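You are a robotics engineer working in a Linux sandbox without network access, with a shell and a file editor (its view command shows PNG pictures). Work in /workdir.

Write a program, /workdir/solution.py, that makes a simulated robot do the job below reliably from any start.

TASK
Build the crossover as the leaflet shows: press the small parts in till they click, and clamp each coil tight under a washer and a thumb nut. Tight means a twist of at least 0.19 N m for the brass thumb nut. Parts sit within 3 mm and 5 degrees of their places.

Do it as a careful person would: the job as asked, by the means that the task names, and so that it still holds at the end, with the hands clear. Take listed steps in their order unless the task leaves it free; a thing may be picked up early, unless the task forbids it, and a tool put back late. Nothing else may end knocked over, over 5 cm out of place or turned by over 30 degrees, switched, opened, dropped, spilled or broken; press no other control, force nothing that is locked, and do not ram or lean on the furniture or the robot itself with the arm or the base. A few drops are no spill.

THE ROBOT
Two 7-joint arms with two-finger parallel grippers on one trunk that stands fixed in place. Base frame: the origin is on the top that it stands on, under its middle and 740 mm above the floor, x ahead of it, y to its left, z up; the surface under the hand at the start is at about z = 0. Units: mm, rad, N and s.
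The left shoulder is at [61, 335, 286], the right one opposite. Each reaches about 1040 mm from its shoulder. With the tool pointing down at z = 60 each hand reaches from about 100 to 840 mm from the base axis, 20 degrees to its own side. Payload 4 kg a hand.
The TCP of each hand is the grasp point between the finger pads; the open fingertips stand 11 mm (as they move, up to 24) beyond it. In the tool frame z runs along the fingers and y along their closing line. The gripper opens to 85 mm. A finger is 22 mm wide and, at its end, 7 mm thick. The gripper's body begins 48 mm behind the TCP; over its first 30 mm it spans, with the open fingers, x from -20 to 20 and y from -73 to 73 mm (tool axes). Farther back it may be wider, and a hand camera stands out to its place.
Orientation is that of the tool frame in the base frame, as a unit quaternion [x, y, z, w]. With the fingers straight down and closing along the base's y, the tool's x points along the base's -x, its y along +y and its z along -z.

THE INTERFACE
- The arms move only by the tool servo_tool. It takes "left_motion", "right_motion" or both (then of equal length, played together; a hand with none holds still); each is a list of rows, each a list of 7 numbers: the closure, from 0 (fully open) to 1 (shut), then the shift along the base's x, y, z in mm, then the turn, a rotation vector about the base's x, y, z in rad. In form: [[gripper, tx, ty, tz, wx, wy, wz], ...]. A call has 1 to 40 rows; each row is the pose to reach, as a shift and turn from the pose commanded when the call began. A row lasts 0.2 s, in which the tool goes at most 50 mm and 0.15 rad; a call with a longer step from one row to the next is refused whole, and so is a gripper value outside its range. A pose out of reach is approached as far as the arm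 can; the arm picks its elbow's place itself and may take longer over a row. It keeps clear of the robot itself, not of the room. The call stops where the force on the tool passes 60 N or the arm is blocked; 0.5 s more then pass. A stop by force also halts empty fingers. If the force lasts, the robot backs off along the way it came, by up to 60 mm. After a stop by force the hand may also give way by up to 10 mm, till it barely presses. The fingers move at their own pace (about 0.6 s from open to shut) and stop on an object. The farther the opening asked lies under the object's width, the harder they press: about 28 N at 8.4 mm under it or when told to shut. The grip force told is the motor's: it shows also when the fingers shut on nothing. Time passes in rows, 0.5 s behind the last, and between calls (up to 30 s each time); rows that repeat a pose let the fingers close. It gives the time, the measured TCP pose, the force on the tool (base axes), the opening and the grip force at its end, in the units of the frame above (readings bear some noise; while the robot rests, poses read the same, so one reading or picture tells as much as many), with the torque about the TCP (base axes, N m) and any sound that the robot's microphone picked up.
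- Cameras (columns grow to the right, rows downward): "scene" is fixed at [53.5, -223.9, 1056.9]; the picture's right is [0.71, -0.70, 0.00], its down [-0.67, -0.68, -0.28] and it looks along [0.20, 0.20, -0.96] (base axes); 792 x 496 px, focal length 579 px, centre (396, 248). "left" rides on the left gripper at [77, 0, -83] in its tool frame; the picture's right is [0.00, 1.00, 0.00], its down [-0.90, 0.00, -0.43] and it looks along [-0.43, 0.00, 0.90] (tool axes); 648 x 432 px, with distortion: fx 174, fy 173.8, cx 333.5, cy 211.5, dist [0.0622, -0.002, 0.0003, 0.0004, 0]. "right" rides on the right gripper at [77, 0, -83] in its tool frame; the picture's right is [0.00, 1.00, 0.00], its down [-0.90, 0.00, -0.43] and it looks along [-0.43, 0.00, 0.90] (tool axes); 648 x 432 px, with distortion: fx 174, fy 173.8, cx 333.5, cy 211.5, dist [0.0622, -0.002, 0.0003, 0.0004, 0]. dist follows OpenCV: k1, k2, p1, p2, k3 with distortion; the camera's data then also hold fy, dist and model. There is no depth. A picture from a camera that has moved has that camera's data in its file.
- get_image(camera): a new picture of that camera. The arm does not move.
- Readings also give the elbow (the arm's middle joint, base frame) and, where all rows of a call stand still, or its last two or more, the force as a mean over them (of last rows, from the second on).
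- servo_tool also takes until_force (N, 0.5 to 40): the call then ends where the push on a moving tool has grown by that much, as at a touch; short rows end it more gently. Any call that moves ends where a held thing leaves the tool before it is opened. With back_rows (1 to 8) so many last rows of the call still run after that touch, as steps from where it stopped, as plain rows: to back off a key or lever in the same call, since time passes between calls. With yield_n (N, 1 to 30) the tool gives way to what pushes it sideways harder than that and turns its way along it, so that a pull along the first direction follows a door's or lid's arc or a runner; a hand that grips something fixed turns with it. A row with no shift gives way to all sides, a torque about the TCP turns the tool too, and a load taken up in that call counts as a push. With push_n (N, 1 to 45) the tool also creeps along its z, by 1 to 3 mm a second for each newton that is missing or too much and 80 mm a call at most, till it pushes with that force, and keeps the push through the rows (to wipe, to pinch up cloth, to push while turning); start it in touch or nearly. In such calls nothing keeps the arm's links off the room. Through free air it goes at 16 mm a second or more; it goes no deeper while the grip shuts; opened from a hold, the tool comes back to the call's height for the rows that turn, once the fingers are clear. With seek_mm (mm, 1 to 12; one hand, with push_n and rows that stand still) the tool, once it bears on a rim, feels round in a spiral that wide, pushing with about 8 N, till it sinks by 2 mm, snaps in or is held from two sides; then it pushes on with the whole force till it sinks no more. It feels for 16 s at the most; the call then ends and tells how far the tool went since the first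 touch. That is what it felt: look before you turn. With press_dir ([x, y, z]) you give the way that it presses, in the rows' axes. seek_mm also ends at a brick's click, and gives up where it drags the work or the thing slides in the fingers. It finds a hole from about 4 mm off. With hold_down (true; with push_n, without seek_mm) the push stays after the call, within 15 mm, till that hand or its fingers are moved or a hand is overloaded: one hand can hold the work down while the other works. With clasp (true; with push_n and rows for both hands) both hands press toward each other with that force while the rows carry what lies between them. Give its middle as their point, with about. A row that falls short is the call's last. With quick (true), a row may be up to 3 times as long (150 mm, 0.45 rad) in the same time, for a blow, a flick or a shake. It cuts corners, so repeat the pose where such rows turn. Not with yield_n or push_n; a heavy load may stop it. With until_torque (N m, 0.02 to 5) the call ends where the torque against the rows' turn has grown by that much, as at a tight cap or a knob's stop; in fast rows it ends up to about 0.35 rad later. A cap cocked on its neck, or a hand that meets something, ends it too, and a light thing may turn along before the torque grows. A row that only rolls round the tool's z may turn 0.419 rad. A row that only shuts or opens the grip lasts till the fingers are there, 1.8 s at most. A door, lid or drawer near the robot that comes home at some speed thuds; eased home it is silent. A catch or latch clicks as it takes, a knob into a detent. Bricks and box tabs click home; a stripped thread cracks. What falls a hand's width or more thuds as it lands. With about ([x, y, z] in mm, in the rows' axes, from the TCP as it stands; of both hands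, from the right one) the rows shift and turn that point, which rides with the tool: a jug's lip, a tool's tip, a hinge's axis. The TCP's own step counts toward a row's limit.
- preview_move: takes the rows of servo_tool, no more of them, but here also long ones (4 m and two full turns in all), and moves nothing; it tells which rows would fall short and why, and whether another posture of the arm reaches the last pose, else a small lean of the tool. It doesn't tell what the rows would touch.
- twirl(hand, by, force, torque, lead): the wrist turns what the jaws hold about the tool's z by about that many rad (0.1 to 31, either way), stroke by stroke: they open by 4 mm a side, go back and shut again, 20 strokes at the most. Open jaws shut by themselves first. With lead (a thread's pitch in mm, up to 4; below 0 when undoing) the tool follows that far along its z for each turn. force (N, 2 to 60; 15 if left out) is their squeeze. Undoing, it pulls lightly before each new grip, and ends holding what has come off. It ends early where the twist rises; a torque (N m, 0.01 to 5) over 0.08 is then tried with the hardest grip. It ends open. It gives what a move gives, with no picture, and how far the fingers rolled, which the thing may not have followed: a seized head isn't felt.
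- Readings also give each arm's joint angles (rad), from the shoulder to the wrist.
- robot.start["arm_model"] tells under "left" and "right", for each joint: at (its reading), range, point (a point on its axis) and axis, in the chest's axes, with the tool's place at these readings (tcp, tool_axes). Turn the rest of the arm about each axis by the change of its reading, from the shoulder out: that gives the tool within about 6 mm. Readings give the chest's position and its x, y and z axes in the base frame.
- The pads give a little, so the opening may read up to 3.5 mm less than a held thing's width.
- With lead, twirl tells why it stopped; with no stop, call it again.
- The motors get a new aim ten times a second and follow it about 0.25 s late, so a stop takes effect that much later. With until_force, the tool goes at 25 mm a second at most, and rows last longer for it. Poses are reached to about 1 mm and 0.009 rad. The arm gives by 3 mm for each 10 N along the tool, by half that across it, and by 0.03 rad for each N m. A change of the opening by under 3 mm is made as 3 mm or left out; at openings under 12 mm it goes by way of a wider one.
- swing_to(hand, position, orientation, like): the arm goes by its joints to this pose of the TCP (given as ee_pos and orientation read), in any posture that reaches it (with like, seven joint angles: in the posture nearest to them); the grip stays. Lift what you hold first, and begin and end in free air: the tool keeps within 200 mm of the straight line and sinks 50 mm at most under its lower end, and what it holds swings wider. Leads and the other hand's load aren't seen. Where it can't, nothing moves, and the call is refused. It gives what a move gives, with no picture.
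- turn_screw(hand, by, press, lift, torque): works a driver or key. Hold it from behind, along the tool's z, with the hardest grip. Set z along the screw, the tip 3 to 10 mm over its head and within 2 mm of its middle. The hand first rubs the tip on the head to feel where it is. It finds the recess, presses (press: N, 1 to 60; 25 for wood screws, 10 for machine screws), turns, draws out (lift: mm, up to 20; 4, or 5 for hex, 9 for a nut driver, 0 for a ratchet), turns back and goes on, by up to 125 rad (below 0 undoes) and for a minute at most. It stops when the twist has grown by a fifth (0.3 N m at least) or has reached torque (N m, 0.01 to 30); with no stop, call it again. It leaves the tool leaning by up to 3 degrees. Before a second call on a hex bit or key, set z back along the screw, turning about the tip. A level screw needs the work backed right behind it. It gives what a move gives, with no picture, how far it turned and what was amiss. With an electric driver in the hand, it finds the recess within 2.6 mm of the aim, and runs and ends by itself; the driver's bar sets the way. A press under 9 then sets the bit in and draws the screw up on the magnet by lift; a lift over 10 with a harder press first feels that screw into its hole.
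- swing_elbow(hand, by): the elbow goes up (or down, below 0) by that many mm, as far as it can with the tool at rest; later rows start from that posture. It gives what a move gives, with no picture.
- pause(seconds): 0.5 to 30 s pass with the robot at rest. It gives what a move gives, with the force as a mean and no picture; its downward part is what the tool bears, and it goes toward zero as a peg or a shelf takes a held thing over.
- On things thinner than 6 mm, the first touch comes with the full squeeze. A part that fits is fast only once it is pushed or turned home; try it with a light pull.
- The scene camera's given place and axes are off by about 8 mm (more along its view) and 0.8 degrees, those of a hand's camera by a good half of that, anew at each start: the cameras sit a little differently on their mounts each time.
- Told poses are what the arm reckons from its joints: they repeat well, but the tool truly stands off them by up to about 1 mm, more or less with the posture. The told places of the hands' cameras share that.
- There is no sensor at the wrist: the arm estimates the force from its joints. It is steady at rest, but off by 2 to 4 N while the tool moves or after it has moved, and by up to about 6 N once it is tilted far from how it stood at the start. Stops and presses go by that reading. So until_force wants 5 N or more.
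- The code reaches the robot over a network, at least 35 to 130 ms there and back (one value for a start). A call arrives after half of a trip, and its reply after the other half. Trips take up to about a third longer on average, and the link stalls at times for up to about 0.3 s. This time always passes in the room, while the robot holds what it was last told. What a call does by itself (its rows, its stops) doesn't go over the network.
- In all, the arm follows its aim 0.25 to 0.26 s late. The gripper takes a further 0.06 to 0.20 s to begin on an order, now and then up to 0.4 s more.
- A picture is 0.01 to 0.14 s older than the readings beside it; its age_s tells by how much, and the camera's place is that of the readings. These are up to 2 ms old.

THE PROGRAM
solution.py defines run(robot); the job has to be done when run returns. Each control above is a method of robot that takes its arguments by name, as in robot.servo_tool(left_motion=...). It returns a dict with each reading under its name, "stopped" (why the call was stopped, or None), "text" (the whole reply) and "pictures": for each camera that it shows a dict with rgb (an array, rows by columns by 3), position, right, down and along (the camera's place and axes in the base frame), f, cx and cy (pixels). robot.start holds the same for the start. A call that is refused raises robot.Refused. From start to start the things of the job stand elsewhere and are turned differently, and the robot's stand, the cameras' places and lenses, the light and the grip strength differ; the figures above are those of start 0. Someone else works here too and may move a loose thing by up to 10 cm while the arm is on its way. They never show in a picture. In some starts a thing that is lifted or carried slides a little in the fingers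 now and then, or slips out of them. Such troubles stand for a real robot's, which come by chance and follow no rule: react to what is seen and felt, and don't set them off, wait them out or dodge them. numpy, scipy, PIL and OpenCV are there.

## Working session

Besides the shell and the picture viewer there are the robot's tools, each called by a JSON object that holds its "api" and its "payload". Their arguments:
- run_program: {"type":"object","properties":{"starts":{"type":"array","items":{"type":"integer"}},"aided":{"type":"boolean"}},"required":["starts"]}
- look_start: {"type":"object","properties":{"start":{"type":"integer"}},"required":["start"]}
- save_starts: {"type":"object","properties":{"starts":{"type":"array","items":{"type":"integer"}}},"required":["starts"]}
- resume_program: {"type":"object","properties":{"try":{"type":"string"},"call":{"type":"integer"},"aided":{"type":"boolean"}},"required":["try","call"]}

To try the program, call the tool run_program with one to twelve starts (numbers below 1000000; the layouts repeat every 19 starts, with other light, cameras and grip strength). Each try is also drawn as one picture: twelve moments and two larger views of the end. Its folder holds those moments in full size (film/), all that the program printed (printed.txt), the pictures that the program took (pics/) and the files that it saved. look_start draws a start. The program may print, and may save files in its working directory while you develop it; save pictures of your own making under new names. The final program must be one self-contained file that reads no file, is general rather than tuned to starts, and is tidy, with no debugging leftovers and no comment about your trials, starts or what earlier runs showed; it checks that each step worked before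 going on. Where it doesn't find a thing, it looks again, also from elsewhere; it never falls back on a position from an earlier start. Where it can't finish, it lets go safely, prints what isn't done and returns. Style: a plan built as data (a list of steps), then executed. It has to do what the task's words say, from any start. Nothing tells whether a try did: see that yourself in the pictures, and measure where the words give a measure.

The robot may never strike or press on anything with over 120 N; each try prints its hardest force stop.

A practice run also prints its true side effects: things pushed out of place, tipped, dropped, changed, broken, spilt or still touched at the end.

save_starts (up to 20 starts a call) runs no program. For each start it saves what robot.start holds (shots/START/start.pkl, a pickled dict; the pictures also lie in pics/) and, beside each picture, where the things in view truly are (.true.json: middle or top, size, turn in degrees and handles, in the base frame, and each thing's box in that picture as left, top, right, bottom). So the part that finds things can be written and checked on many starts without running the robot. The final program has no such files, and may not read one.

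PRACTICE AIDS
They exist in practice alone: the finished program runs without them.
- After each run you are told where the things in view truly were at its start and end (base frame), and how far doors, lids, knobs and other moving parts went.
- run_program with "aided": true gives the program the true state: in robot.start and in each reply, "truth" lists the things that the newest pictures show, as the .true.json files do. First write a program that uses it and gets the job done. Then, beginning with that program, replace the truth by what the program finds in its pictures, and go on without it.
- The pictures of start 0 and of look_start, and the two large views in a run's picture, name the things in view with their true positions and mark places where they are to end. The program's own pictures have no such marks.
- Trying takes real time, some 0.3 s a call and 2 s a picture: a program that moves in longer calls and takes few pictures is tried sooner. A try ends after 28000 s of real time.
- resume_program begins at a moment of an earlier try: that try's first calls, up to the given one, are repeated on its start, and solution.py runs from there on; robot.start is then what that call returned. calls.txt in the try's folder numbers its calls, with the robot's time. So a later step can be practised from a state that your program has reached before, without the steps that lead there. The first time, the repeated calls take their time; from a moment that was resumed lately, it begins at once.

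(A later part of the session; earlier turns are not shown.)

```bash
cd /workdir && cat src/70_build*
```

```text
# ---------------------------------------------------------------- building

CLEAR, HIGH = 105, 335  # heights of a hand: over the work, and over everything on the bench
BERTHS = [(0.9, HIGH), (0.5, HIGH), (0.1, 520), (-0.2, 520)]  # where an idle hand waits: outward angle and height
UNSEEN_BENCH = box_solid(-2000, 2000, -2000, 2000, 280)
ATTEMPTS, TROUBLES, TWIRLS = 14, 6, 7  # the most for one step
# Calibration poses over the board, and the places that each hand surveys: for the left hand, in the board's frame.
BOARD_VIEWS = [(0, 35, 105, 0, 0), (0, 10, 95, 0, 0.35), (-15, 0, 100, 0.8, -0.3), (0, 0, 130, 1.2, 0),
               (20, 0, 100, 1.57, 0), (0, -25, 100, 2.6, -0.1)]
SURVEY_POINTS = [(-60, -230), (-260, -200), (-280, -10), (-290, 170), (-100, 50)]
BOARD_POINTS = [(0, -60), (-90, -60), (-90, 50), (0, 50)]
OUTER_POINTS = [(-110, -400), (-330, -380), (-450, -180), (-460, 50), (-440, 240)]
SEARCH_ROUNDS = [(195, 0, BOARD_POINTS), (220, 0.8, SURVEY_POINTS), (260, 0, OUTER_POINTS), (300, -0.8, SURVEY_POINTS)]

# How each shape is felt into its fitting: the shifts to try along the hand's x and y, the pushes at each, and how far
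# over its seat they aim.
Feel = namedtuple("Feel", "shifts forces aim")
FEELS = {"tube": Feel([(0, 0), (1.4, 0), (-1.4, 0), (0, 1.3), (0, -1.3), (2.8, 0), (-2.8, 0)], (10, 10), 2),
         "block": Feel([(0, 0), (0, -1.5), (0, 1.5), (1.8, 0), (-1.8, 0)], (10, 20), -8),
         "disc": Feel([(0, 0), (2, 0), (-2, 0), (0, 2), (0, -2)], (10, 10), -1)}


class Builder:
    def __init__(self, robot):
        self.rig = Rig(robot)
        self.world = self.planner = None

    # ---- getting about

    def space(self, hand, opening):
        solids = self.world.solids(hand.part) if self.world else ROBOT_SOLIDS + [UNSEEN_BENCH]
        obstacles = Obstacles(solids + [BENCH_TOP], hand.other.chain.balls(hand.other.angles))
        return Space(hand, obstacles, opening, hand.part and hand.part.kind, hand.held)

    def travel(self, hand, goals, margin=10):
        """Goes to the first of these poses to which there is a free way; tells whether there was one."""
        space = self.space(hand, hand.opening)
        for goal in goals:
            route = space.gap(goal) > margin and space.route(hand.pose, hand.angles, goal)
            if route:
                hand.drive(route)
                return True
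        return False

    def choose_berth(self, hand):
        space = Space(hand, Obstacles(self.world.solids()), FULL_OPENING)
        berths = [hand.chain.upright([-angle, 0, 0, 0, 0, 0, 0], radius, height)
                  for (angle, height), radius in itertools.product(BERTHS, (400, 330, 270))]
        hand.berth = max(berths, key=lambda berth: min(space.posture_gap(berth), 30))

    def park(self, hand):
        if not hand.parked:
            goal = tool_pose(hand.chain.forward(hand.berth)[0])
            route = self.space(hand, hand.opening).route(
                hand.pose, hand.angles, goal, endings=[(goal, hand.berth, hand.berth)], escapes=escapes(hand.pose))
            if route is None:
                raise Trouble(f"the {hand.name} hand has no way out of the other's way")
            hand.drive(route)

    def look_over(self, hand, point, height=250, turn=0.0):
        """A picture from straight over a point; None if this hand can't get there."""
        self.park(hand.other)
        poses = []
        for up, yaw in itertools.product((0, 30, 90), (0, 0.8, -0.8, 1.6, -1.6, 2.4, -2.4, np.pi)):
            pose = np.array([0, 0, 0, hand.pose[3] + turn + yaw, -0.1, 0])
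            pose[:3] = np.r_[point[:2], height + up] - apply(tool_frame(pose), CAMERA_MOUNT[:3, 3])
            poses.append(pose)
        if not self.travel(hand, poses, margin=30):
            return None
        if hand.opening < FULL_OPENING - 5:
            hand.set_opening(FULL_OPENING)
        return hand.look()

    # ---- finding things

    def find_bench(self):
        """Looks for the board from high up; till the room is known, the hands only go straight inward."""
        for hand in self.rig.hands:
            hand.aim_opening(FULL_OPENING)
            hand.go(at_height(hand.pose, HIGH))
        views = []
        for x, y, tilt in ((330, 150, -0.1), (360, 130, -0.4), (350, 260, -0.3)):
            for hand in sorted(self.rig.hands, key=lambda hand: hand.side * hand.pose[1]):
                space = self.space(hand, hand.opening)
                for yaw in (0, 0.4, -0.4, 0.8, -0.8):
                    pose = np.array([x, y * hand.side, HIGH, yaw * hand.side, tilt, 0])
                    angles = space.follow(hand.angles, hand.pose, pose, 10)
                    if angles is not None and space.arm_gap(angles) > 10:
                        hand.go(pose)
                        break
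                views.append((hand, hand.look()))
            board = find_board([view for _, view in views])
            if board is not None:
                self.world = World(board)
                self.planner = Planner(self.rig, self.world)
                for hand in self.rig.hands:
                    self.choose_berth(hand)
                return views
        raise Trouble("the board is nowhere to be seen")

    def calibrate_hand(self, hand):
        self.park(hand.other)
        board, views = self.world.board, []
        for up in (0, 25, 50):
            for x, y, z, yaw, tilt in BOARD_VIEWS:
                pose = np.r_[apply(board, (x * hand.side, y, z + up)), heading(board[:3, 1]) + yaw * hand.side, tilt, 0]
                if self.travel(hand, [pose, raised(pose, 40)]):
                    views.append(hand.look())
            fit = calibrate(views, board) if len(views) >= 4 else None
            if fit:
                hand.mount, hand.board = fit
                return views
        raise Trouble(f"the {hand.name} camera doesn't make out the board's print")

    def survey(self, hand, height=250, turn=0.0, points=SURVEY_POINTS):
        views = [self.look_over(hand, apply(self.world.board, (x * hand.side, y, 0)), height, turn * hand.side)
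                 for x, y in points]
        return [view for view in views if view]

    def measure_bench(self):
        """Finds the board, calibrates both cameras on it, and finds the leaflet."""
        overviews = self.find_bench()
        views = []
        for hand in self.rig.hands:
            own = self.calibrate_hand(hand)
            hand.bench = bench_colour(own, hand.board)
            for view in own + [view for taker, view in overviews if taker is hand]:
                view.mount, view.bench = hand.mount, hand.bench
                views.append(view)
        self.world = self.planner.world = World(self.rig.hands[0].board)
        leaflet = find_leaflet(self.world, views)
        if leaflet is not None:
            self.world.leaflet, self.world.leaflet_half = leaflet, LEAFLET_HALF + 6

    def find_parts(self):
        left, right = self.rig.hands
        update_parts(self.world, self.survey(right) + self.survey(left))
        if self.world.missing():
            update_parts(self.world, self.survey(left, 200, 0.8) + self.survey(right, 200, 0.8))

    def look_round(self, point):
        """Close pictures of a point from above and from all sides, as far as one hand can take them."""
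        best = []
        for hand in self.planner.hands_for(point):
            if len(best) < 3:
                views = [self.look_over(hand, point + shift, 195) for shift in (0, *ring(70, 0, 4))]
                best = max(best, [view for view in views if view], key=len)
        return best

    def searches(self, points):
        """Sets of pictures: round these points, and then ever farther over the bench."""
        for point in points:
            yield self.look_round(point)
        for search_round in SEARCH_ROUNDS:
            for hand in self.rig.hands:
                yield self.survey(hand, *search_round)

    def inspections(self, kind, points):
        """Sightings from close by of whatever may be a missing part of this kind."""
        visited = []
        for views in filter(None, self.searches(points)):
            update_parts(self.world, views, skip=kind.colour)
            for point in leads(self.world, views, kind):
                if all(np.linalg.norm((point - other)[:2]) > 15 for other in visited):
                    visited.append(point)
                    near = len(views) > 2 and np.linalg.norm((point - views[0].eye)[:2]) < 25
                    yield fit_fallen(self.world, views if near else self.look_round(point) or views, kind, point)

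    def search(self, kind):
        """Makes sure of where the parts of a kind are. Weak sightings only count once all has been searched."""
        lost, weak = [part for part in self.world.loose(kind) if part.doubted], []
        self.world.parts = [part for part in self.world.parts if part not in lost]
        for seen in self.inspections(kind, [part.middle for part in lost]) if kind in self.world.missing() else ():
            if seen.score > SURE:
                self.world.parts.append(seen.part)
            elif seen.score > LEAD:
                weak.append(seen)
            if kind not in self.world.missing():
                return
        self.world.parts += best_reading(weak, [kind] * self.world.missing()[kind])
        if not self.world.loose(kind):
            raise Trouble(f"no {kind.name} is to be seen")

    # ---- taking and laying down

    def pick(self, move):
        """Takes the part; tells False if it no longer lies as the move was planned."""
        hand, part, grasp = move.hand, move.part, move.grasp
        self.park(hand.other)
        hand.drive(move.route, grasp.opening)
        update_parts(self.world, [hand.look()])
        if part.doubted or part not in self.world.parts:
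            return False
        pose = facing_like(tool_pose(part.place @ inverse(grasp.held)), grasp.pose)
        obstacles = self.planner.obstacles(hand, part, more=())
        if (np.abs((pose - grasp.pose) / (8, 8, 3, 0.15, 0.1, 0.1)).max() > 1
                or grasp_gap(hand, obstacles, pose, grasp.width, grasp.opening) < min(0.5, grasp.gap - 0.7)):
            return False
        part.doubted = True
        hand.go(raised(pose, HOVER - 8))
        if hand.feel_to(pose) and hand.feel_to(pose) and hand.pose[2] > pose[2] + 2:
            raise Trouble(f"the fingers met something on the way down to the {part.kind.name}")
        without_pins = max(side for side in part.kind.size if side <= grasp.width)
        if not hand.grips(grasp.width, without_pins):
            hand.set_opening(grasp.opening)
            raise Trouble(f"the fingers didn't get the {part.kind.name} squarely")
        hand.part, hand.held = part, centred(inverse(hand.tool) @ part.place, grasp.held)
        hand.origin = hand.tool @ hand.held
        hand.rise()
        return True

    def carry(self, hand, goals, hover, fitting=""):
        """Brings the held part over one of the goals and tells which; None if none can be had."""
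        found = self.planner.delivery(hand, hand.part, hand.held, hand.opening, hand.pose, hand.angles,
                                      goals, hover, fitting)
        if found is None:
            return None
        hand.drive(found[1])
        return found[0]

    def let_go(self, hand):
        part = hand.give_up_part()
        hand.set_opening(hand.opening + 9)
        return part

    def lay_down(self, hand, planned=None):
        """Lays the held part on the bench, or else back as it was found. Only a plain, planned move leaves no doubt."""
        part = hand.part
        places = self.planner.free_places(part, hand.pose, lying_turn(part.kind)) + [hand.origin]
        for place in places if planned is None else [planned] + places:
            goal = self.carry(hand, resting_poses(place, part.kind, hand.held, hand.opening), HOVER)
            if goal is not None:
                hand.feel_to(raised(goal, -0.5), force=8)
                self.let_go(hand)
                plain = not part.awkward and place is planned and np.allclose(place[2, :3], lying_turn(part.kind)[2])
                part.place, part.awkward, part.doubted = place, False, not plain
                hand.rise()
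                return
        raise Failure(f"there is no room to lay the {part.kind.name} down")

    # ---- the leaflet's actions; each begins with the part in the hand

    def over_seat(self, hand, step):
        """Holds the part over its seat and checks how it sits in the fingers; gives the tool's pose at the seat."""
        hover = seat_hover(step)
        goal = self.carry(hand, seat_poses(step, hand.board, hand.held), hover, step.fitting)
        if goal is None:
            raise Trouble(f"there is no way to bring the {step.kind.name} to {step.fitting}")
        seat = tool_frame(goal) @ hand.held
        hand.held = measure_carried(hand.look(), step.kind, hand.held)
        goal = tool_pose(seat @ inverse(hand.held))
        hand.go(raised(goal, hover - 3))
        return goal

    def feel_in(self, hand, step):
        """Lowers the part into its fitting, a little aside if it bears on a rim; gives the tool's pose at the seat."""
        seat, feel = self.over_seat(hand, step), FEELS[step.kind.shape]
        self.rig.clicked = False
        for shift in feel.shifts:
            goal = np.r_[apply(level_frame(*seat[:3], seat[3]), (*shift, 0)), seat[3:]]
            if any(shift):
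                hand.go(at_height(goal, hand.pose[2] + 2.5))
            for force in feel.forces:
                if self.rig.clicked or not hand.feel_to(raised(goal, feel.aim), force, step=2.5):
                    break
                goal[:2] = hand.pose[:2]
                if hand.pose[2] < goal[2] + feel.aim + 2.5:
                    break
            height = hand.pose[2] - goal[2]
            if self.rig.clicked or -4 < height < step.kind.entry:
                return goal
            if height < 0:
                break
        raise Trouble(f"the {step.kind.name} doesn't find its way in")

    def fingertips_click(self, hand, top):
        """Presses on a point with the shut fingertips; tells whether the part under them clicked."""
        pose = np.r_[top + UP * fingertip(0), hand.pose[3], 0, 0]
        hand.aim_opening(0)
        hand.go(raised(pose, 24))
        hand.go(raised(pose, 11))
        for force in (24, 36):
            hand.feel_to(raised(pose, -0.5 * force - 2), force, step=1.5)
            if self.rig.clicked:
                return True
        hand.go(raised(pose, 24))
        return self.rig.clicked

    def press_in(self, hand, step):
        """Sets the part in its clip or socket and presses on its top till it clicks; else takes it back."""
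        goal = self.feel_in(hand, step)
        grip, width = hand.pose, hand.opening
        part = self.let_go(hand)
        if self.rig.clicked:
            return
        hand.rise(step.kind.size[2] + 14)
        if self.fingertips_click(hand, apply(tool_frame(goal) @ hand.held, UP * step.kind.size[2] / 2)):
            return
        hand.aim_opening(width + 9)
        hand.go(raised(grip, HOVER))
        hand.feel_to(grip)
        if hand.grips(width):
            hand.part = part
        else:
            hand.set_opening(width + 9)
        raise Trouble(f"the {step.kind.name} doesn't click in")

    def slide_on(self, hand, step):
        self.feel_in(hand, step)
        self.let_go(hand)

    def is_tight(self, hand):
        """Twists on with the hardest grip. On a tight nut the pads ride over its facets, which spreads them."""
        if not hand.grips(NUT.size[0]):
            return False
        openings = [hand.opening]
        for _ in range(9):
            hand.servo([tool_pose(hand.aim) - (0, 0, 0, 0.06, 0, 0)] * 2)
            openings.append(hand.opening)
        hand.set_opening(NUT.size[0] + 10)
        return np.ptp(openings) > 0.45

    def screw_on(self, hand, step):
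        """Sets the nut on its stud and twirls it down till it is tight."""
        lowest = self.feel_in(hand, step)[2]
        (x, y, _), z = self.let_go(hand).middle, hand.pose[2]
        for _ in range(TWIRLS):
            hand.go(np.array([x, y, max(z, lowest), hand.pose[3], 0, 0]))
            reply = hand.call("twirl", hand=hand.name, by=31, force=15, torque=NUT_TORQUE, lead=THREAD_PITCH)
            hand.aim_opening(NUT.size[0] + 10)
            z -= THREAD_PITCH * abs(reply.get("fingers rolled", 0)) / (2 * np.pi)
            if hand.opening < NUT.size[0] - 4:
                raise Trouble("the thumb nut has come off its stud")
            if reply["stopped"] and z < lowest + 3 and self.is_tight(hand):
                return
        raise Failure("the thumb nut doesn't come tight")

    # ---- a whole step

    def choose_move(self, step):
        self.search(step.kind)
        move = self.planner.choose(step)
        if move is None:
            for part in self.world.loose(step.kind):
                part.doubted = True
            for hand in self.rig.hands:
                self.park(hand)
            raise Trouble(f"there is no safe way to take the {step.kind.name}")
        return move

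    def make_move(self, step, move):
        """One pick and place: to the step's seat, or to a place from where the part is better to take."""
        hand, part = move.hand, move.part
        if not self.pick(move):
            return
        if move.rest is not None:
            self.lay_down(hand, move.rest)
            return
        getattr(self, step.action)(hand, step)
        part.place, part.fitting, part.doubted = hand.board @ frame(step.seat), step.fitting, False

    def free_hands(self):
        """Lifts the hands off the work and lays down what they still hold."""
        for hand in self.rig.hands:
            if hand.pose[2] < CLEAR - 10:
                hand.rise(CLEAR - hand.pose[2])
            if hand.part:
                self.lay_down(hand)

    def do(self, step):
        troubles, self.planner.failed = 0, []
        for _ in range(ATTEMPTS):
            move = None
            try:
                self.free_hands()
                move = self.choose_move(step)
                self.make_move(step, move)
            except Trouble as trouble:
                print(f"{step.fitting}: {trouble}")
                troubles += 1
                self.planner.failed += [move] if move else []
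            if any((part.kind, part.fitting) == (step.kind, step.fitting) for part in self.world.parts):
                return
            if troubles == TROUBLES:
                break
        raise Failure(f"the {step.kind.name} could not be fitted")

    def stand_clear(self):
        """Puts down whatever is still held and takes both hands away."""
        for action in (self.free_hands, self.put_down_here, *[functools.partial(self.park, h) for h in self.rig.hands]):
            try:
                action()
            except Failure as failure:
                print(failure)

    def put_down_here(self):
        for hand in self.rig.hands:
            if hand.part:
                hand.feel_to(at_height(hand.pose, 0), force=8)
                self.let_go(hand)
                hand.rise()


def run(robot):
    builder, todo = Builder(robot), list(PLAN)
    try:
        builder.measure_bench()
        builder.find_parts()
        while todo:
            builder.do(todo[0])
            todo.pop(0)
    except Failure as failure:
        print(f"Stopped: {failure}")
    if builder.world:
        builder.stand_clear()
    for step in todo:
        print(f"Not done: {step.kind.name} at {step.fitting}")
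    if not todo:
        print("The crossover is built.")
```

```bash
cd /workdir && cat src/00_head.py src/10_job.py src/50_hand.py src/58_fallen.py
```

```text
"""Builds the loudspeaker crossover that the leaflet shows.

The hand cameras find the board, calibrate themselves on its print and find the loose parts.
Every path is tried on a model of the arm and the bench before it is driven. Units: mm, rad, N.
"""
import functools
import itertools
from collections import Counter, namedtuple

import cv2
import numpy as np
from scipy.optimize import least_squares, linear_sum_assignment
from scipy.spatial.distance import cdist
from scipy.spatial.transform import Rotation

# ---------------------------------------------------------------- the job

# A part's own frame: x along it, z up as it sits on the board, the origin in its body's middle.
# grip is how far the fingertips stay above its underside, entry the height over its seat under which it can only be
# in its fitting, and pitch the spacing of its pins.
Kind = namedtuple("Kind", "name shape size colour grip entry pitch")
BLUE = Kind("blue capacitor", "tube", (30, 16, 16), "blue", 5, 7.4, 0)
YELLOW = Kind("yellow capacitor", "tube", (38, 20, 20), "yellow", 7, 7.4, 0)
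RED = Kind("red capacitor", "tube", (46, 26, 26), "red", 9, 9, 0)
FUSE = Kind("fuse", "tube", (38, 12, 12), "white", 3, 5.7, 0)
RESISTOR = Kind("resistor", "block", (48, 13, 13), "white", 1.8, 4.5, 36)
PLUG = Kind("terminal plug", "block", (27, 15, 18), "green", 1.8, 4.5, 14)
LARGE_COIL = Kind("large coil", "disc", (54, 54, 26), "coil", 9, 7.3, 0)
SMALL_COIL = Kind("small coil", "disc", (42, 42, 20), "coil", 6, 7.3, 0)
WASHER = Kind("washer", "disc", (28, 28, 8), "white", 1.8, 7.3, 0)
NUT = Kind("thumb nut", "disc", (26, 26, 15), "brass", 4, 7.3, 0)
PIN_LENGTH = 8
HOLE_RADIUS = 3.8
NUT_HUB = 6
FUSE_CAP = 8
THREAD_PITCH = 1.0
NUT_TORQUE = 0.3

# The leaflet's steps. A seat is the middle of the fitted part in the board's frame: x to the
# right as the print reads, y away from the reader, z above the bench.
Step = namedtuple("Step", "action kind fitting seat")
PLAN = [
    Step("press_in", BLUE, "3.3 uF", (0, -29, 24)),
    Step("press_in", YELLOW, "6.8 uF", (0, 12, 26)),
    Step("press_in", RED, "15 uF", (0, 58, 29)),
    Step("press_in", RESISTOR, "R1", (-80, -21, 27.5)),
    Step("press_in", RESISTOR, "R2", (82, -12, 27.5)),
    Step("press_in", FUSE, "2 A", (82, -58, 22)),
    Step("press_in", PLUG, "IN", (-80, -64, 30)),
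    Step("press_in", PLUG, "OUT", (0, -67, 30)),
    Step("slide_on", LARGE_COIL, "left stud", (-80, 38, 25)),
    Step("slide_on", SMALL_COIL, "right stud", (82, 44, 22)),
    Step("slide_on", WASHER, "left stud", (-80, 38, 42)),
    Step("slide_on", WASHER, "right stud", (82, 44, 36)),
    Step("screw_on", NUT, "left stud", (-80, 38, 53.5)),
    Step("screw_on", NUT, "right stud", (82, 44, 47.5)),
]

# The board's drawing, and the fixed things of its bench, in the board's frame.
BOARD_TOP = 12
BOARD_HALF = (124.3, 84.3)
PRINTED_RINGS = [(-79.3, 37.45, 28.3), (81.35, 43.5, 22.4)]
FITTING_TOPS = {"3.3 uF": 27, "6.8 uF": 28, "15 uF": 31, "2 A": 27, "R1": 21, "R2": 21, "IN": 21, "OUT": 21,
                "left stud": 53, "right stud": 47}
PLATE = (190, 350, -115, 115, 12)
BENCH_BOXES = [  # x from, x to, y from, y to, top
    (-125, 125, -85, 85, BOARD_TOP),
    (-140, -92, -100, -54, 9), (92, 140, -100, -54, 9),
    (-140, -92, 54, 100, 9), (92, 140, 54, 100, 9),
    PLATE,
    (434, 586, -140, 140, 12), (449, 600, -135, 135, 96),  # the next job's rack and its boards
    (575, 1500, 145, 400, 280), (620, 1500, -130, 145, 40),
    (-720, -540, -100, 400, 60), (-1500, -720, -100, 400, 280),  # the next bench's tray and tools
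    (-3000, 3000, 350, 1000, 3000),  # the wall
]
WORK_AREA = (-540, 590, -520, 345)
LEAFLET_PROFILE = [(-96.5, 0), (38, 265), (66, 265), (96.5, 0)]
LEAFLET_HALF = 210

# ---------------------------------------------------------------- driving a hand

HOVER = 36
SWING_STAGE = np.array([1.2, 1.2, 1.2, 1.2, 1.6, 1.2, 3.2])


class Failure(Exception):
    """The job can't go on."""


class Trouble(Failure):
    """Something didn't work this time; the step may be tried again."""


class Refusal(Trouble):
    """The robot refused a call, and nothing moved."""


class Hand:
    """One arm with its gripper and camera. The rig holds the newest readings."""

    def __init__(self, rig, name):
        self.rig, self.name = rig, name
        self.side = 1 if name == "left" else -1
        self.chain = Chain(rig.readings, name)
        self.aim_opening(self.opening)
        self.aim = self.tool  # the frame from which the next rows count
        self.mount = CAMERA_MOUNT
        self.bench = None    # the bench's colour as its camera sees it
        self.board = None    # the board's frame as this arm reckons it
        self.part = None     # what it holds
        self.held = None     # that part's frame in the tool frame
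        self.origin = None   # and where it was taken from
        self.berth = None    # its posture while the other hand works

    def reading(self, what):
        return self.rig.readings[f"{self.name}_{what}"]

    @property
    def tool(self):
        return frame(self.reading("ee_pos"), Rotation.from_quat(self.reading("orientation")).as_matrix())

    @property
    def pose(self):
        return tool_pose(self.tool)

    @property
    def angles(self):
        return np.array(self.reading("joint angles"))

    @property
    def opening(self):
        return self.reading("grip_width")

    @property
    def other(self):
        return next(hand for hand in self.rig.hands if hand is not self)

    @property
    def parked(self):
        return self.berth is not None and np.linalg.norm(self.tool - self.chain.forward(self.berth)[0]) < 15

    def give_up_part(self):
        """Notes that the held part is about where the hand had it last, and gives it."""
        part, self.part = self.part, None
        part.place, part.doubted = self.tool @ self.held, True
        return part

    def look(self):
        picture = self.rig.robot.get_image(camera=self.name)["pictures"][self.name]
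        return View(picture, self.tool[:3, 3], self.opening, self.mount, self.bench)

    def call(self, control, target=None, **arguments):
        """Calls a control that moves this hand; rows count from its target, or from where it stopped."""
        reply = self.rig.call(control, **arguments)
        self.aim = self.tool if reply["stopped"] or target is None else target
        if self.part and self.opening < min(self.part.kind.size) - 4:
            part = self.give_up_part()
            part.place[2, 3] = 0
            raise Trouble(f"the {part.kind.name} slipped out of the fingers")
        return reply

    def servo(self, poses, **options):
        targets = [tool_frame(pose) for pose in poses]
        rows = [[self.closure, *(target[:3, 3] - self.aim[:3, 3]).tolist(),
                 *turn_between(self.aim[:3, :3], target[:3, :3]).tolist()] for target in targets]
        return self.call("servo_tool", targets[-1], **{f"{self.name}_motion": rows}, **options)

    def rows_to(self, pose, step):
        start = tool_pose(self.aim)
        poses = between([start, facing_like(pose, start)], step)
        return [poses[first:first + 20] for first in range(0, len(poses), 20)]

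    def check(self, reply):
        if reply["stopped"]:
            raise Trouble(f"the {self.name} hand stopped: {reply['stopped']}")

    def go(self, pose, step=22.0):
        """Goes straight to a pose through free air."""
        for _ in range(3):
            for poses in self.rows_to(pose, step):
                self.check(self.servo(poses))
            if np.linalg.norm(self.pose[:3] - pose[:3]) < 1.3:
                return
            self.aim = self.tool
        if np.linalg.norm(self.pose[:3] - pose[:3]) > 4:
            raise Trouble(f"the {self.name} hand fell short")

    def swing(self, angles, tool=None):
        """Goes by the joints to a posture, in stages that keep it on the straight line between the angles."""
        count = 1 + int(np.abs((angles - self.angles) / SWING_STAGE).max())
        stages = np.linspace(self.angles, angles, 1 + count)[1:]
        targets = [self.chain.forward(stage)[0] for stage in stages]
        targets[-1] = targets[-1] if tool is None else tool
        for stage, target in zip(stages, targets):
            try:
                reply = self.call("swing_to", target, hand=self.name, position=target[:3, 3].tolist(),
                                  orientation=Rotation.from_matrix(target[:3, :3]).as_quat().tolist(),
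                                  like=stage.tolist())
            except Refusal:
                for step in np.linspace(self.angles, stage, 7)[1:-1]:
                    self.go(tool_pose(self.chain.forward(step)[0]))
                self.go(tool_pose(target))
            else:
                self.check(reply)

    def drive(self, route, opening=None):
        """Follows a route; an empty hand may take another opening once it has risen."""
        if route.rise[2] > self.pose[2] + 1:
            self.go(route.rise)
        if opening is not None:
            self.set_opening(opening)
        for angles in route.postures[:-1]:
            self.swing(angles)
        self.swing(route.postures[-1], tool_frame(route.above))
        if route.goal[2] < route.above[2] - 1:
            self.go(route.goal)

    def feel_to(self, pose, force=10, step=4.0):
        """Goes down to a nearby pose but stops at a touch, and then doesn't press; tells whether it touched."""
        if any(self.servo(poses, until_force=force)["stopped"] for poses in self.rows_to(pose, step)):
            return True
        held_up = self.pose[2] > pose[2] + 2
        if held_up:
            self.servo([self.pose])
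        return held_up

    def aim_opening(self, opening):
        """Sets the opening that the next rows ask for."""
        self.closure = float(np.clip(1 - opening / FULL_OPENING, 0, 1))

    def set_opening(self, opening):
        self.aim_opening(opening)
        self.servo([tool_pose(self.aim)])

    def grips(self, *widths):
        """Shuts the fingers, and tells whether they stopped on something of one of these widths."""
        self.set_opening(0)
        return any(-3.6 < self.opening - width < 1.6 for width in widths)

    def rise(self, by=HOVER):
        for poses in self.rows_to(raised(self.pose, by), 12.0):
            self.check(self.servo(poses))


class Rig:
    def __init__(self, robot):
        self.robot, self.readings = robot, robot.start
        self.clicked = False  # whether a part was heard to click since this was last cleared
        self.hands = [Hand(self, name) for name in ("left", "right")]

    def call(self, control, **arguments):
        try:
            self.readings = getattr(self.robot, control)(**arguments)
        except self.robot.Refused as refusal:
            raise Refusal(f"{control} was refused: {refusal}") from None
        self.clicked |= any(word in str(self.readings.get("heard")) for word in ("snap", "click"))
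        return self.readings



# ---------------------------------------------------------------- finding a part that may lie in any way

LEAD, SURE = 0.5, 0.85  # the scores that are worth a close look, and that end a search
FLAT = 0.06  # what speaks for lying flat on the bench rather than nearly so
LOOKALIKES = {"white": ("blue", "yellow", "red", "green", "brass"), "copper": ("coil", "yellow", "brass"),
              "brass": ("coil", "yellow", "white")}  # the other parts on which a colour may show


def outline_of(view, points):
    return cv2.convexHull(view.project(points).round().astype(np.int32))


def unexplained(world, view, colour):
    """A view's map of a colour, without the hand, the leaflet's foot and the known parts that may show it."""
    foot, top = np.array(LEAFLET_PROFILE[:2])
    strip = [(x, *point) for x in (-27, 27) for point in (foot, foot + 0.3 * (top - foot))]
    known = [apply(world.leaflet @ frame((x, 0, 0)), strip) for x in range(-189, 190, 54)]
    known += [apply(part.place, body_points(part.kind)) for part in world.parts
              if part.kind.colour in (colour, *LOOKALIKES.get(colour, ()))]
    values = view.colours[colour] * view.open_mask
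    for points in known:
        cv2.fillConvexPoly(values, outline_of(view, points), 0)
    return values.astype(np.float32) / 255


def traces(world, views, kind, colour):
    """The points at which the views agree on an unexplained patch of a colour, the strongest first."""
    step, heights = 3, np.arange(8, 49, 8)
    ground = world.ground(step)
    maps = [np.sqrt(cv2.GaussianBlur(unexplained(world, view, colour), (0, 0), 1)) for view in views]
    plans = []
    for points in (ground + z * UP for z in heights):
        total, weights = 0, 0.2
        for view, values in zip(views, maps):
            way, pixels = (view.eye - points) / 200, view.project(points)
            weight = view.sample(pixels, view.open_mask) * way[..., 2] ** 3 / np.linalg.norm(way, axis=2) ** 5
            total, weights = total + weight * view.sample(pixels, values), weights + weight
        plans.append(cv2.GaussianBlur(total / weights, (0, 0), sum(kind.size[1:]) / 6 / step))
    best = np.max(plans, axis=0)
    peaks = (best > 0.25) & (best == cv2.dilate(best, np.ones((11, 11), np.uint8)))
    points = ground[peaks] + heights[np.argmax(plans, axis=0)[peaks], None] * UP
    return list(points[np.argsort(-best[peaks])])


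@functools.cache
def attitudes(kind):
    """Turns that are spread over all the ways in which a fallen part may come to rest."""
    pitches = {"tube": (0, 1, 2, 4), "block": (0, 1, 4), "disc": range(9 if kind == NUT else 5)}[kind.shape]
    angles = grid(np.arange(0, 16, 0.8), pitches, (0, 2, 4, 6) if kind.pitch else [0]) * np.pi / 8
    return Rotation.from_euler("ZYX", angles).as_matrix()


def filling(views, maps, kind, place, middles):
    """How well the maps fill a part's outline and end there, with the part moved to each of these middles."""
    scores = []
    for view, values in zip(views, maps):
        centre = view.project(place[:3, 3]).round().astype(np.int32)
        outline = outline_of(view, apply(place, body_points(kind))) - centre
        reach = min(np.abs(outline).max() + 5, 150)
        inner = cv2.fillConvexPoly(np.zeros((2 * reach + 1,) * 2, np.float32), outline + reach, 1)
        rim = cv2.dilate(inner, np.ones((9, 9), np.uint8)) - inner
        window = cv2.getRectSubPix(values, (2 * reach + 81,) * 2, centre.tolist())
        response = cv2.matchTemplate(window, inner / inner.sum() - 0.7 * rim / (rim.sum() + 1), cv2.TM_CCORR)
        scores.append(view.sample(view.project(middles)[None] - centre + 40, response)[0])
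    return np.mean(scores, axis=0)


def rough_places(world, views, maps, kind, point, count):
    """The few unlike places near a point at which a part's outline is filled best."""
    shifts = np.arange(-15, 16, 3)
    middles = point * (1, 1, 0) + grid(shifts, shifts, np.arange(6, 55, 3))
    room, ranked = middles[:, 2] - world.support(middles) + kind.size[0] / 4, []
    for turn in attitudes(kind):
        sunk = room + underside(kind, frame((0, 0, 0), turn)) < 0
        scores = filling(views, maps, kind, frame(point, turn), middles) - sunk
        ranked.append((scores.max() + 2 * FLAT * (abs(turn[2]).max() > 0.99), frame(middles[scores.argmax()], turn)))
    places, corners = [], body_points(kind)
    for _, place in sorted(ranked, key=lambda pair: -pair[0]):
        if all(cdist(apply(place, corners), apply(other, corners)).min(axis=1).max() > 4 for other in places):
            places.append(place)
        if len(places) == count:
            break
    return places


def can_lie(world, part):
    """Whether a part would rest on something there, and not be inside the furniture or another part."""
    edges = with_radius(apply(part.place, part_edges(part.kind)[:, 0]), 0)
    return (Obstacles(world.solids() + [BENCH_TOP]).clearance(edges) < 7 and not overlaps(part, world.parts)
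            and Obstacles(world.furniture() + [BENCH_TOP]).clearance(with_radius([part.middle], 0)) > 2)


def pins_sunk(world, kind, place):
    tips = apply(place, pin_points(kind))
    return kind.pitch > 0 and (tips[:, 2] - world.support(tips)).max() < -4


def fit_fallen(world, views, kind, point, count=6):
    """The sighting of a part that lies near a point in any way and at any height."""
    maps = [unexplained(world, view, kind.colour) for view in views]
    if kind.colour == "coil":  # its dark faces are like much else, its copper isn't
        copper = [unexplained(world, view, "copper") for view in views]
        maps = [np.maximum(*pair) for pair in zip(maps, copper)]
    free = moves_of(kind, np.eye(3), [3] * 3, [0.2] * 3)

    def best_fit(places):
        return max((fit_part(views, kind, place, free) for place in places), key=lambda fit: fit[0])

    score, place = best_fit(rough_places(world, views, maps, kind, point, count))
    rolls = range(4) if kind.pitch else (0, 2) if kind == NUT else [0]
    rolled = [place @ nudge([0, 0, 0, roll * np.pi / 2, 0, 0]) for roll in rolls]
    score, place = best_fit([other for other in rolled if not pins_sunk(world, kind, other)] or rolled)
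    place = min((place @ nudge(np.r_[0, 0, 0, angle * round_axis(kind)]) for angle in np.arange(0, np.pi, 0.02)),
                key=lambda turned: abs(turned[2, 1]))
    flat = levelled(place)
    flat[2, 3] += world.support(flat[:3, 3]) - underside(kind, flat)
    flat_score, flat = fit_part(views, kind, flat, sliding(kind, flat, 3, 0.1))
    if flat_score + FLAT > score:
        score, part = flat_score + FLAT, Part(kind, flat, awkward=world.on_board(flat[:3, 3]))
    else:
        part = Part(kind, place, awkward=True)
    score += 0.5 * filling(views, maps, kind, part.place, [part.middle])[0]
    if kind.colour == "coil":
        score += 3 * min(filling(views, copper, kind, part.place, [part.middle])[0], 0.15) - 0.1
    return Sighting(score * can_lie(world, part), part)


def leads(world, views, kind):
    """Where the views show something that may be a missing part of this kind, the likeliest first."""
    hidden, points = world.screens(), []
    known = [part.middle for part in world.parts if part.kind.colour == kind.colour]
    sources = [traces(world, views, kind, colour) for colour in [kind.colour] + ["copper"] * (kind.colour == "coil")]
    for source in sources + [[part.middle for part in guesses(world, views, [kind])]]:
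        fresh = (point for point in source if best_views(views, kind, frame(point), hidden)
                 and all(np.linalg.norm(point - other) > 18 for other in points + known))
        points.extend(itertools.islice(fresh, 7))
    found = [fit_fallen(world, best_views(views, kind, frame(point), hidden), kind, point, 2) for point in points]
    return [part.middle for score, part in sorted(found, key=lambda seen: -seen.score) if score > LEAD]
```

```bash
cd /workdir && ls runs | tail -40; cat t56.py; cat mkres.py; cat xres.py
```

```text
030_start49
030_start51
030_start52
030_start53
031_start54
031_start55
031_start56
031_start57
031_start58
031_start59
031_start60
031_start61
031_start62
031_start63
031_start64
031_start65
032_start70
032_start71
032_start72
032_start73
032_start74
032_start75
033_start70
033_start71
033_start72
033_start73
033_start74
033_start75
034_start80
034_start81
034_start82
034_start83
034_start84
034_start85
034_start86
034_start87
034_start88
034_start89
034_start90
034_start91
"""t56.py RUN STEP: the notes of a step, short"""
import re,sys
for a in sys.argv[2:]:
    s,i=a.split(':'); txt=open(f'runs/{sys.argv[1]}_start{s}/trace.txt').read()
    blk=next(b for b in re.split(r'\n(?=-- )',txt)[1:] if b.startswith(f'-- {i} ')); out=[]; call=0
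    for l in blk.split('\n'):
        m=re.match(r'(\d+) ',l)
        if m:
            call=m[1]
            if 'grips<pick' in l: out.append('      grip w '+re.search(r' w (\S+)',l)[1]+' '+re.search(r'-> (\[.*?\])',l)[1])
        elif 'UPDATE' not in l and 'GOAL' not in l and not re.search(r'LEADS .* \[\] ',l): out.append(f'{call} '+re.sub(r'\s+',' ',l.replace('.0,',',').replace('.0]',']'))[:150])
    print(s,*out[:int(__import__('os').environ.get('N',16))],sep='\n')
"""mkres.py RUN CALL [UNTIL]: writes xstate.py, the state of a run at its first picture from that call on"""
import pickle,sys,base64
L=pickle.load(open(f'runs/{sys.argv[1]}/log.pkl','rb')); call=int(sys.argv[2])
V=L['views']; i=next((i for i,v in enumerate(V) if v.get('call',0)>=call),len(V)-1); v=V[i]
d=dict(arm_model=L['start']['arm_model'],cal=L['cal'],bench=L['bench'],leaflet=L['leaflet'],parts=v['parts'],step=v['step'],call=call,until=int(sys.argv[3]) if len(sys.argv)>3 else 99,
       part=v['part'] if v['call']==call else None,hand=v['hand'],held=v['held'],taken=V[i-1]['tool'][:3,3])
print('from view at call',v.get('call'),'step',v['step'],v['caller'],d['part'])
open('xstate.py','w').write(f"\nimport pickle,base64\nSTATE = pickle.loads(base64.b64decode({base64.b64encode(pickle.dumps(d))!r}))\n_N[0] = STATE['call']\n")

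def resume_builder(robot, log):
    robot.start.setdefault('arm_model', log['arm_model'])
    b = Builder(robot)
    for h in b.rig.hands: (h.mount, h.board), h.bench = log['cal'][h.name], log['bench'][h.name]
    b.world = World(b.rig.hands[0].board); b.planner = Planner(b.rig, b.world)
    for h in b.rig.hands: b.choose_berth(h)
    b.world.leaflet, b.world.leaflet_half = log['leaflet'], LEAFLET_HALF + 6
    kinds = {s.kind.name: s.kind for s in PLAN}
    for name, place, fitting in log['parts']:
        p = Part(kinds[name], place); p.fitting = fitting; b.world.parts.append(p)
    if log['part']:
        h = next(h for h in b.rig.hands if h.name == log['hand']); h.held = log['held']; h.closure = 1.0
        h.part = min(b.world.loose(kinds[log['part']]), key=lambda p: np.linalg.norm(p.middle - log['taken'])); h.origin = h.part.place
    STEP[0] = log['step']
    return b
def _run(robot):
    b = resume_builder(robot, STATE)
    first = STATE['step']; hand = next((h for h in b.rig.hands if h.part), None)
    if hand:
        step, part = PLAN[first], hand.part
        try:
            getattr(b, step.action)(hand, step); part.place, part.fitting, part.doubted = hand.board @ frame(step.seat), step.fitting, False; first += 1
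        except Trouble as t: print('Trouble', t)
    try:
        for step in PLAN[first:STATE['until']]: b.do(step)
    except Failure as t: print('Stopped', t)
    b.stand_clear()
```

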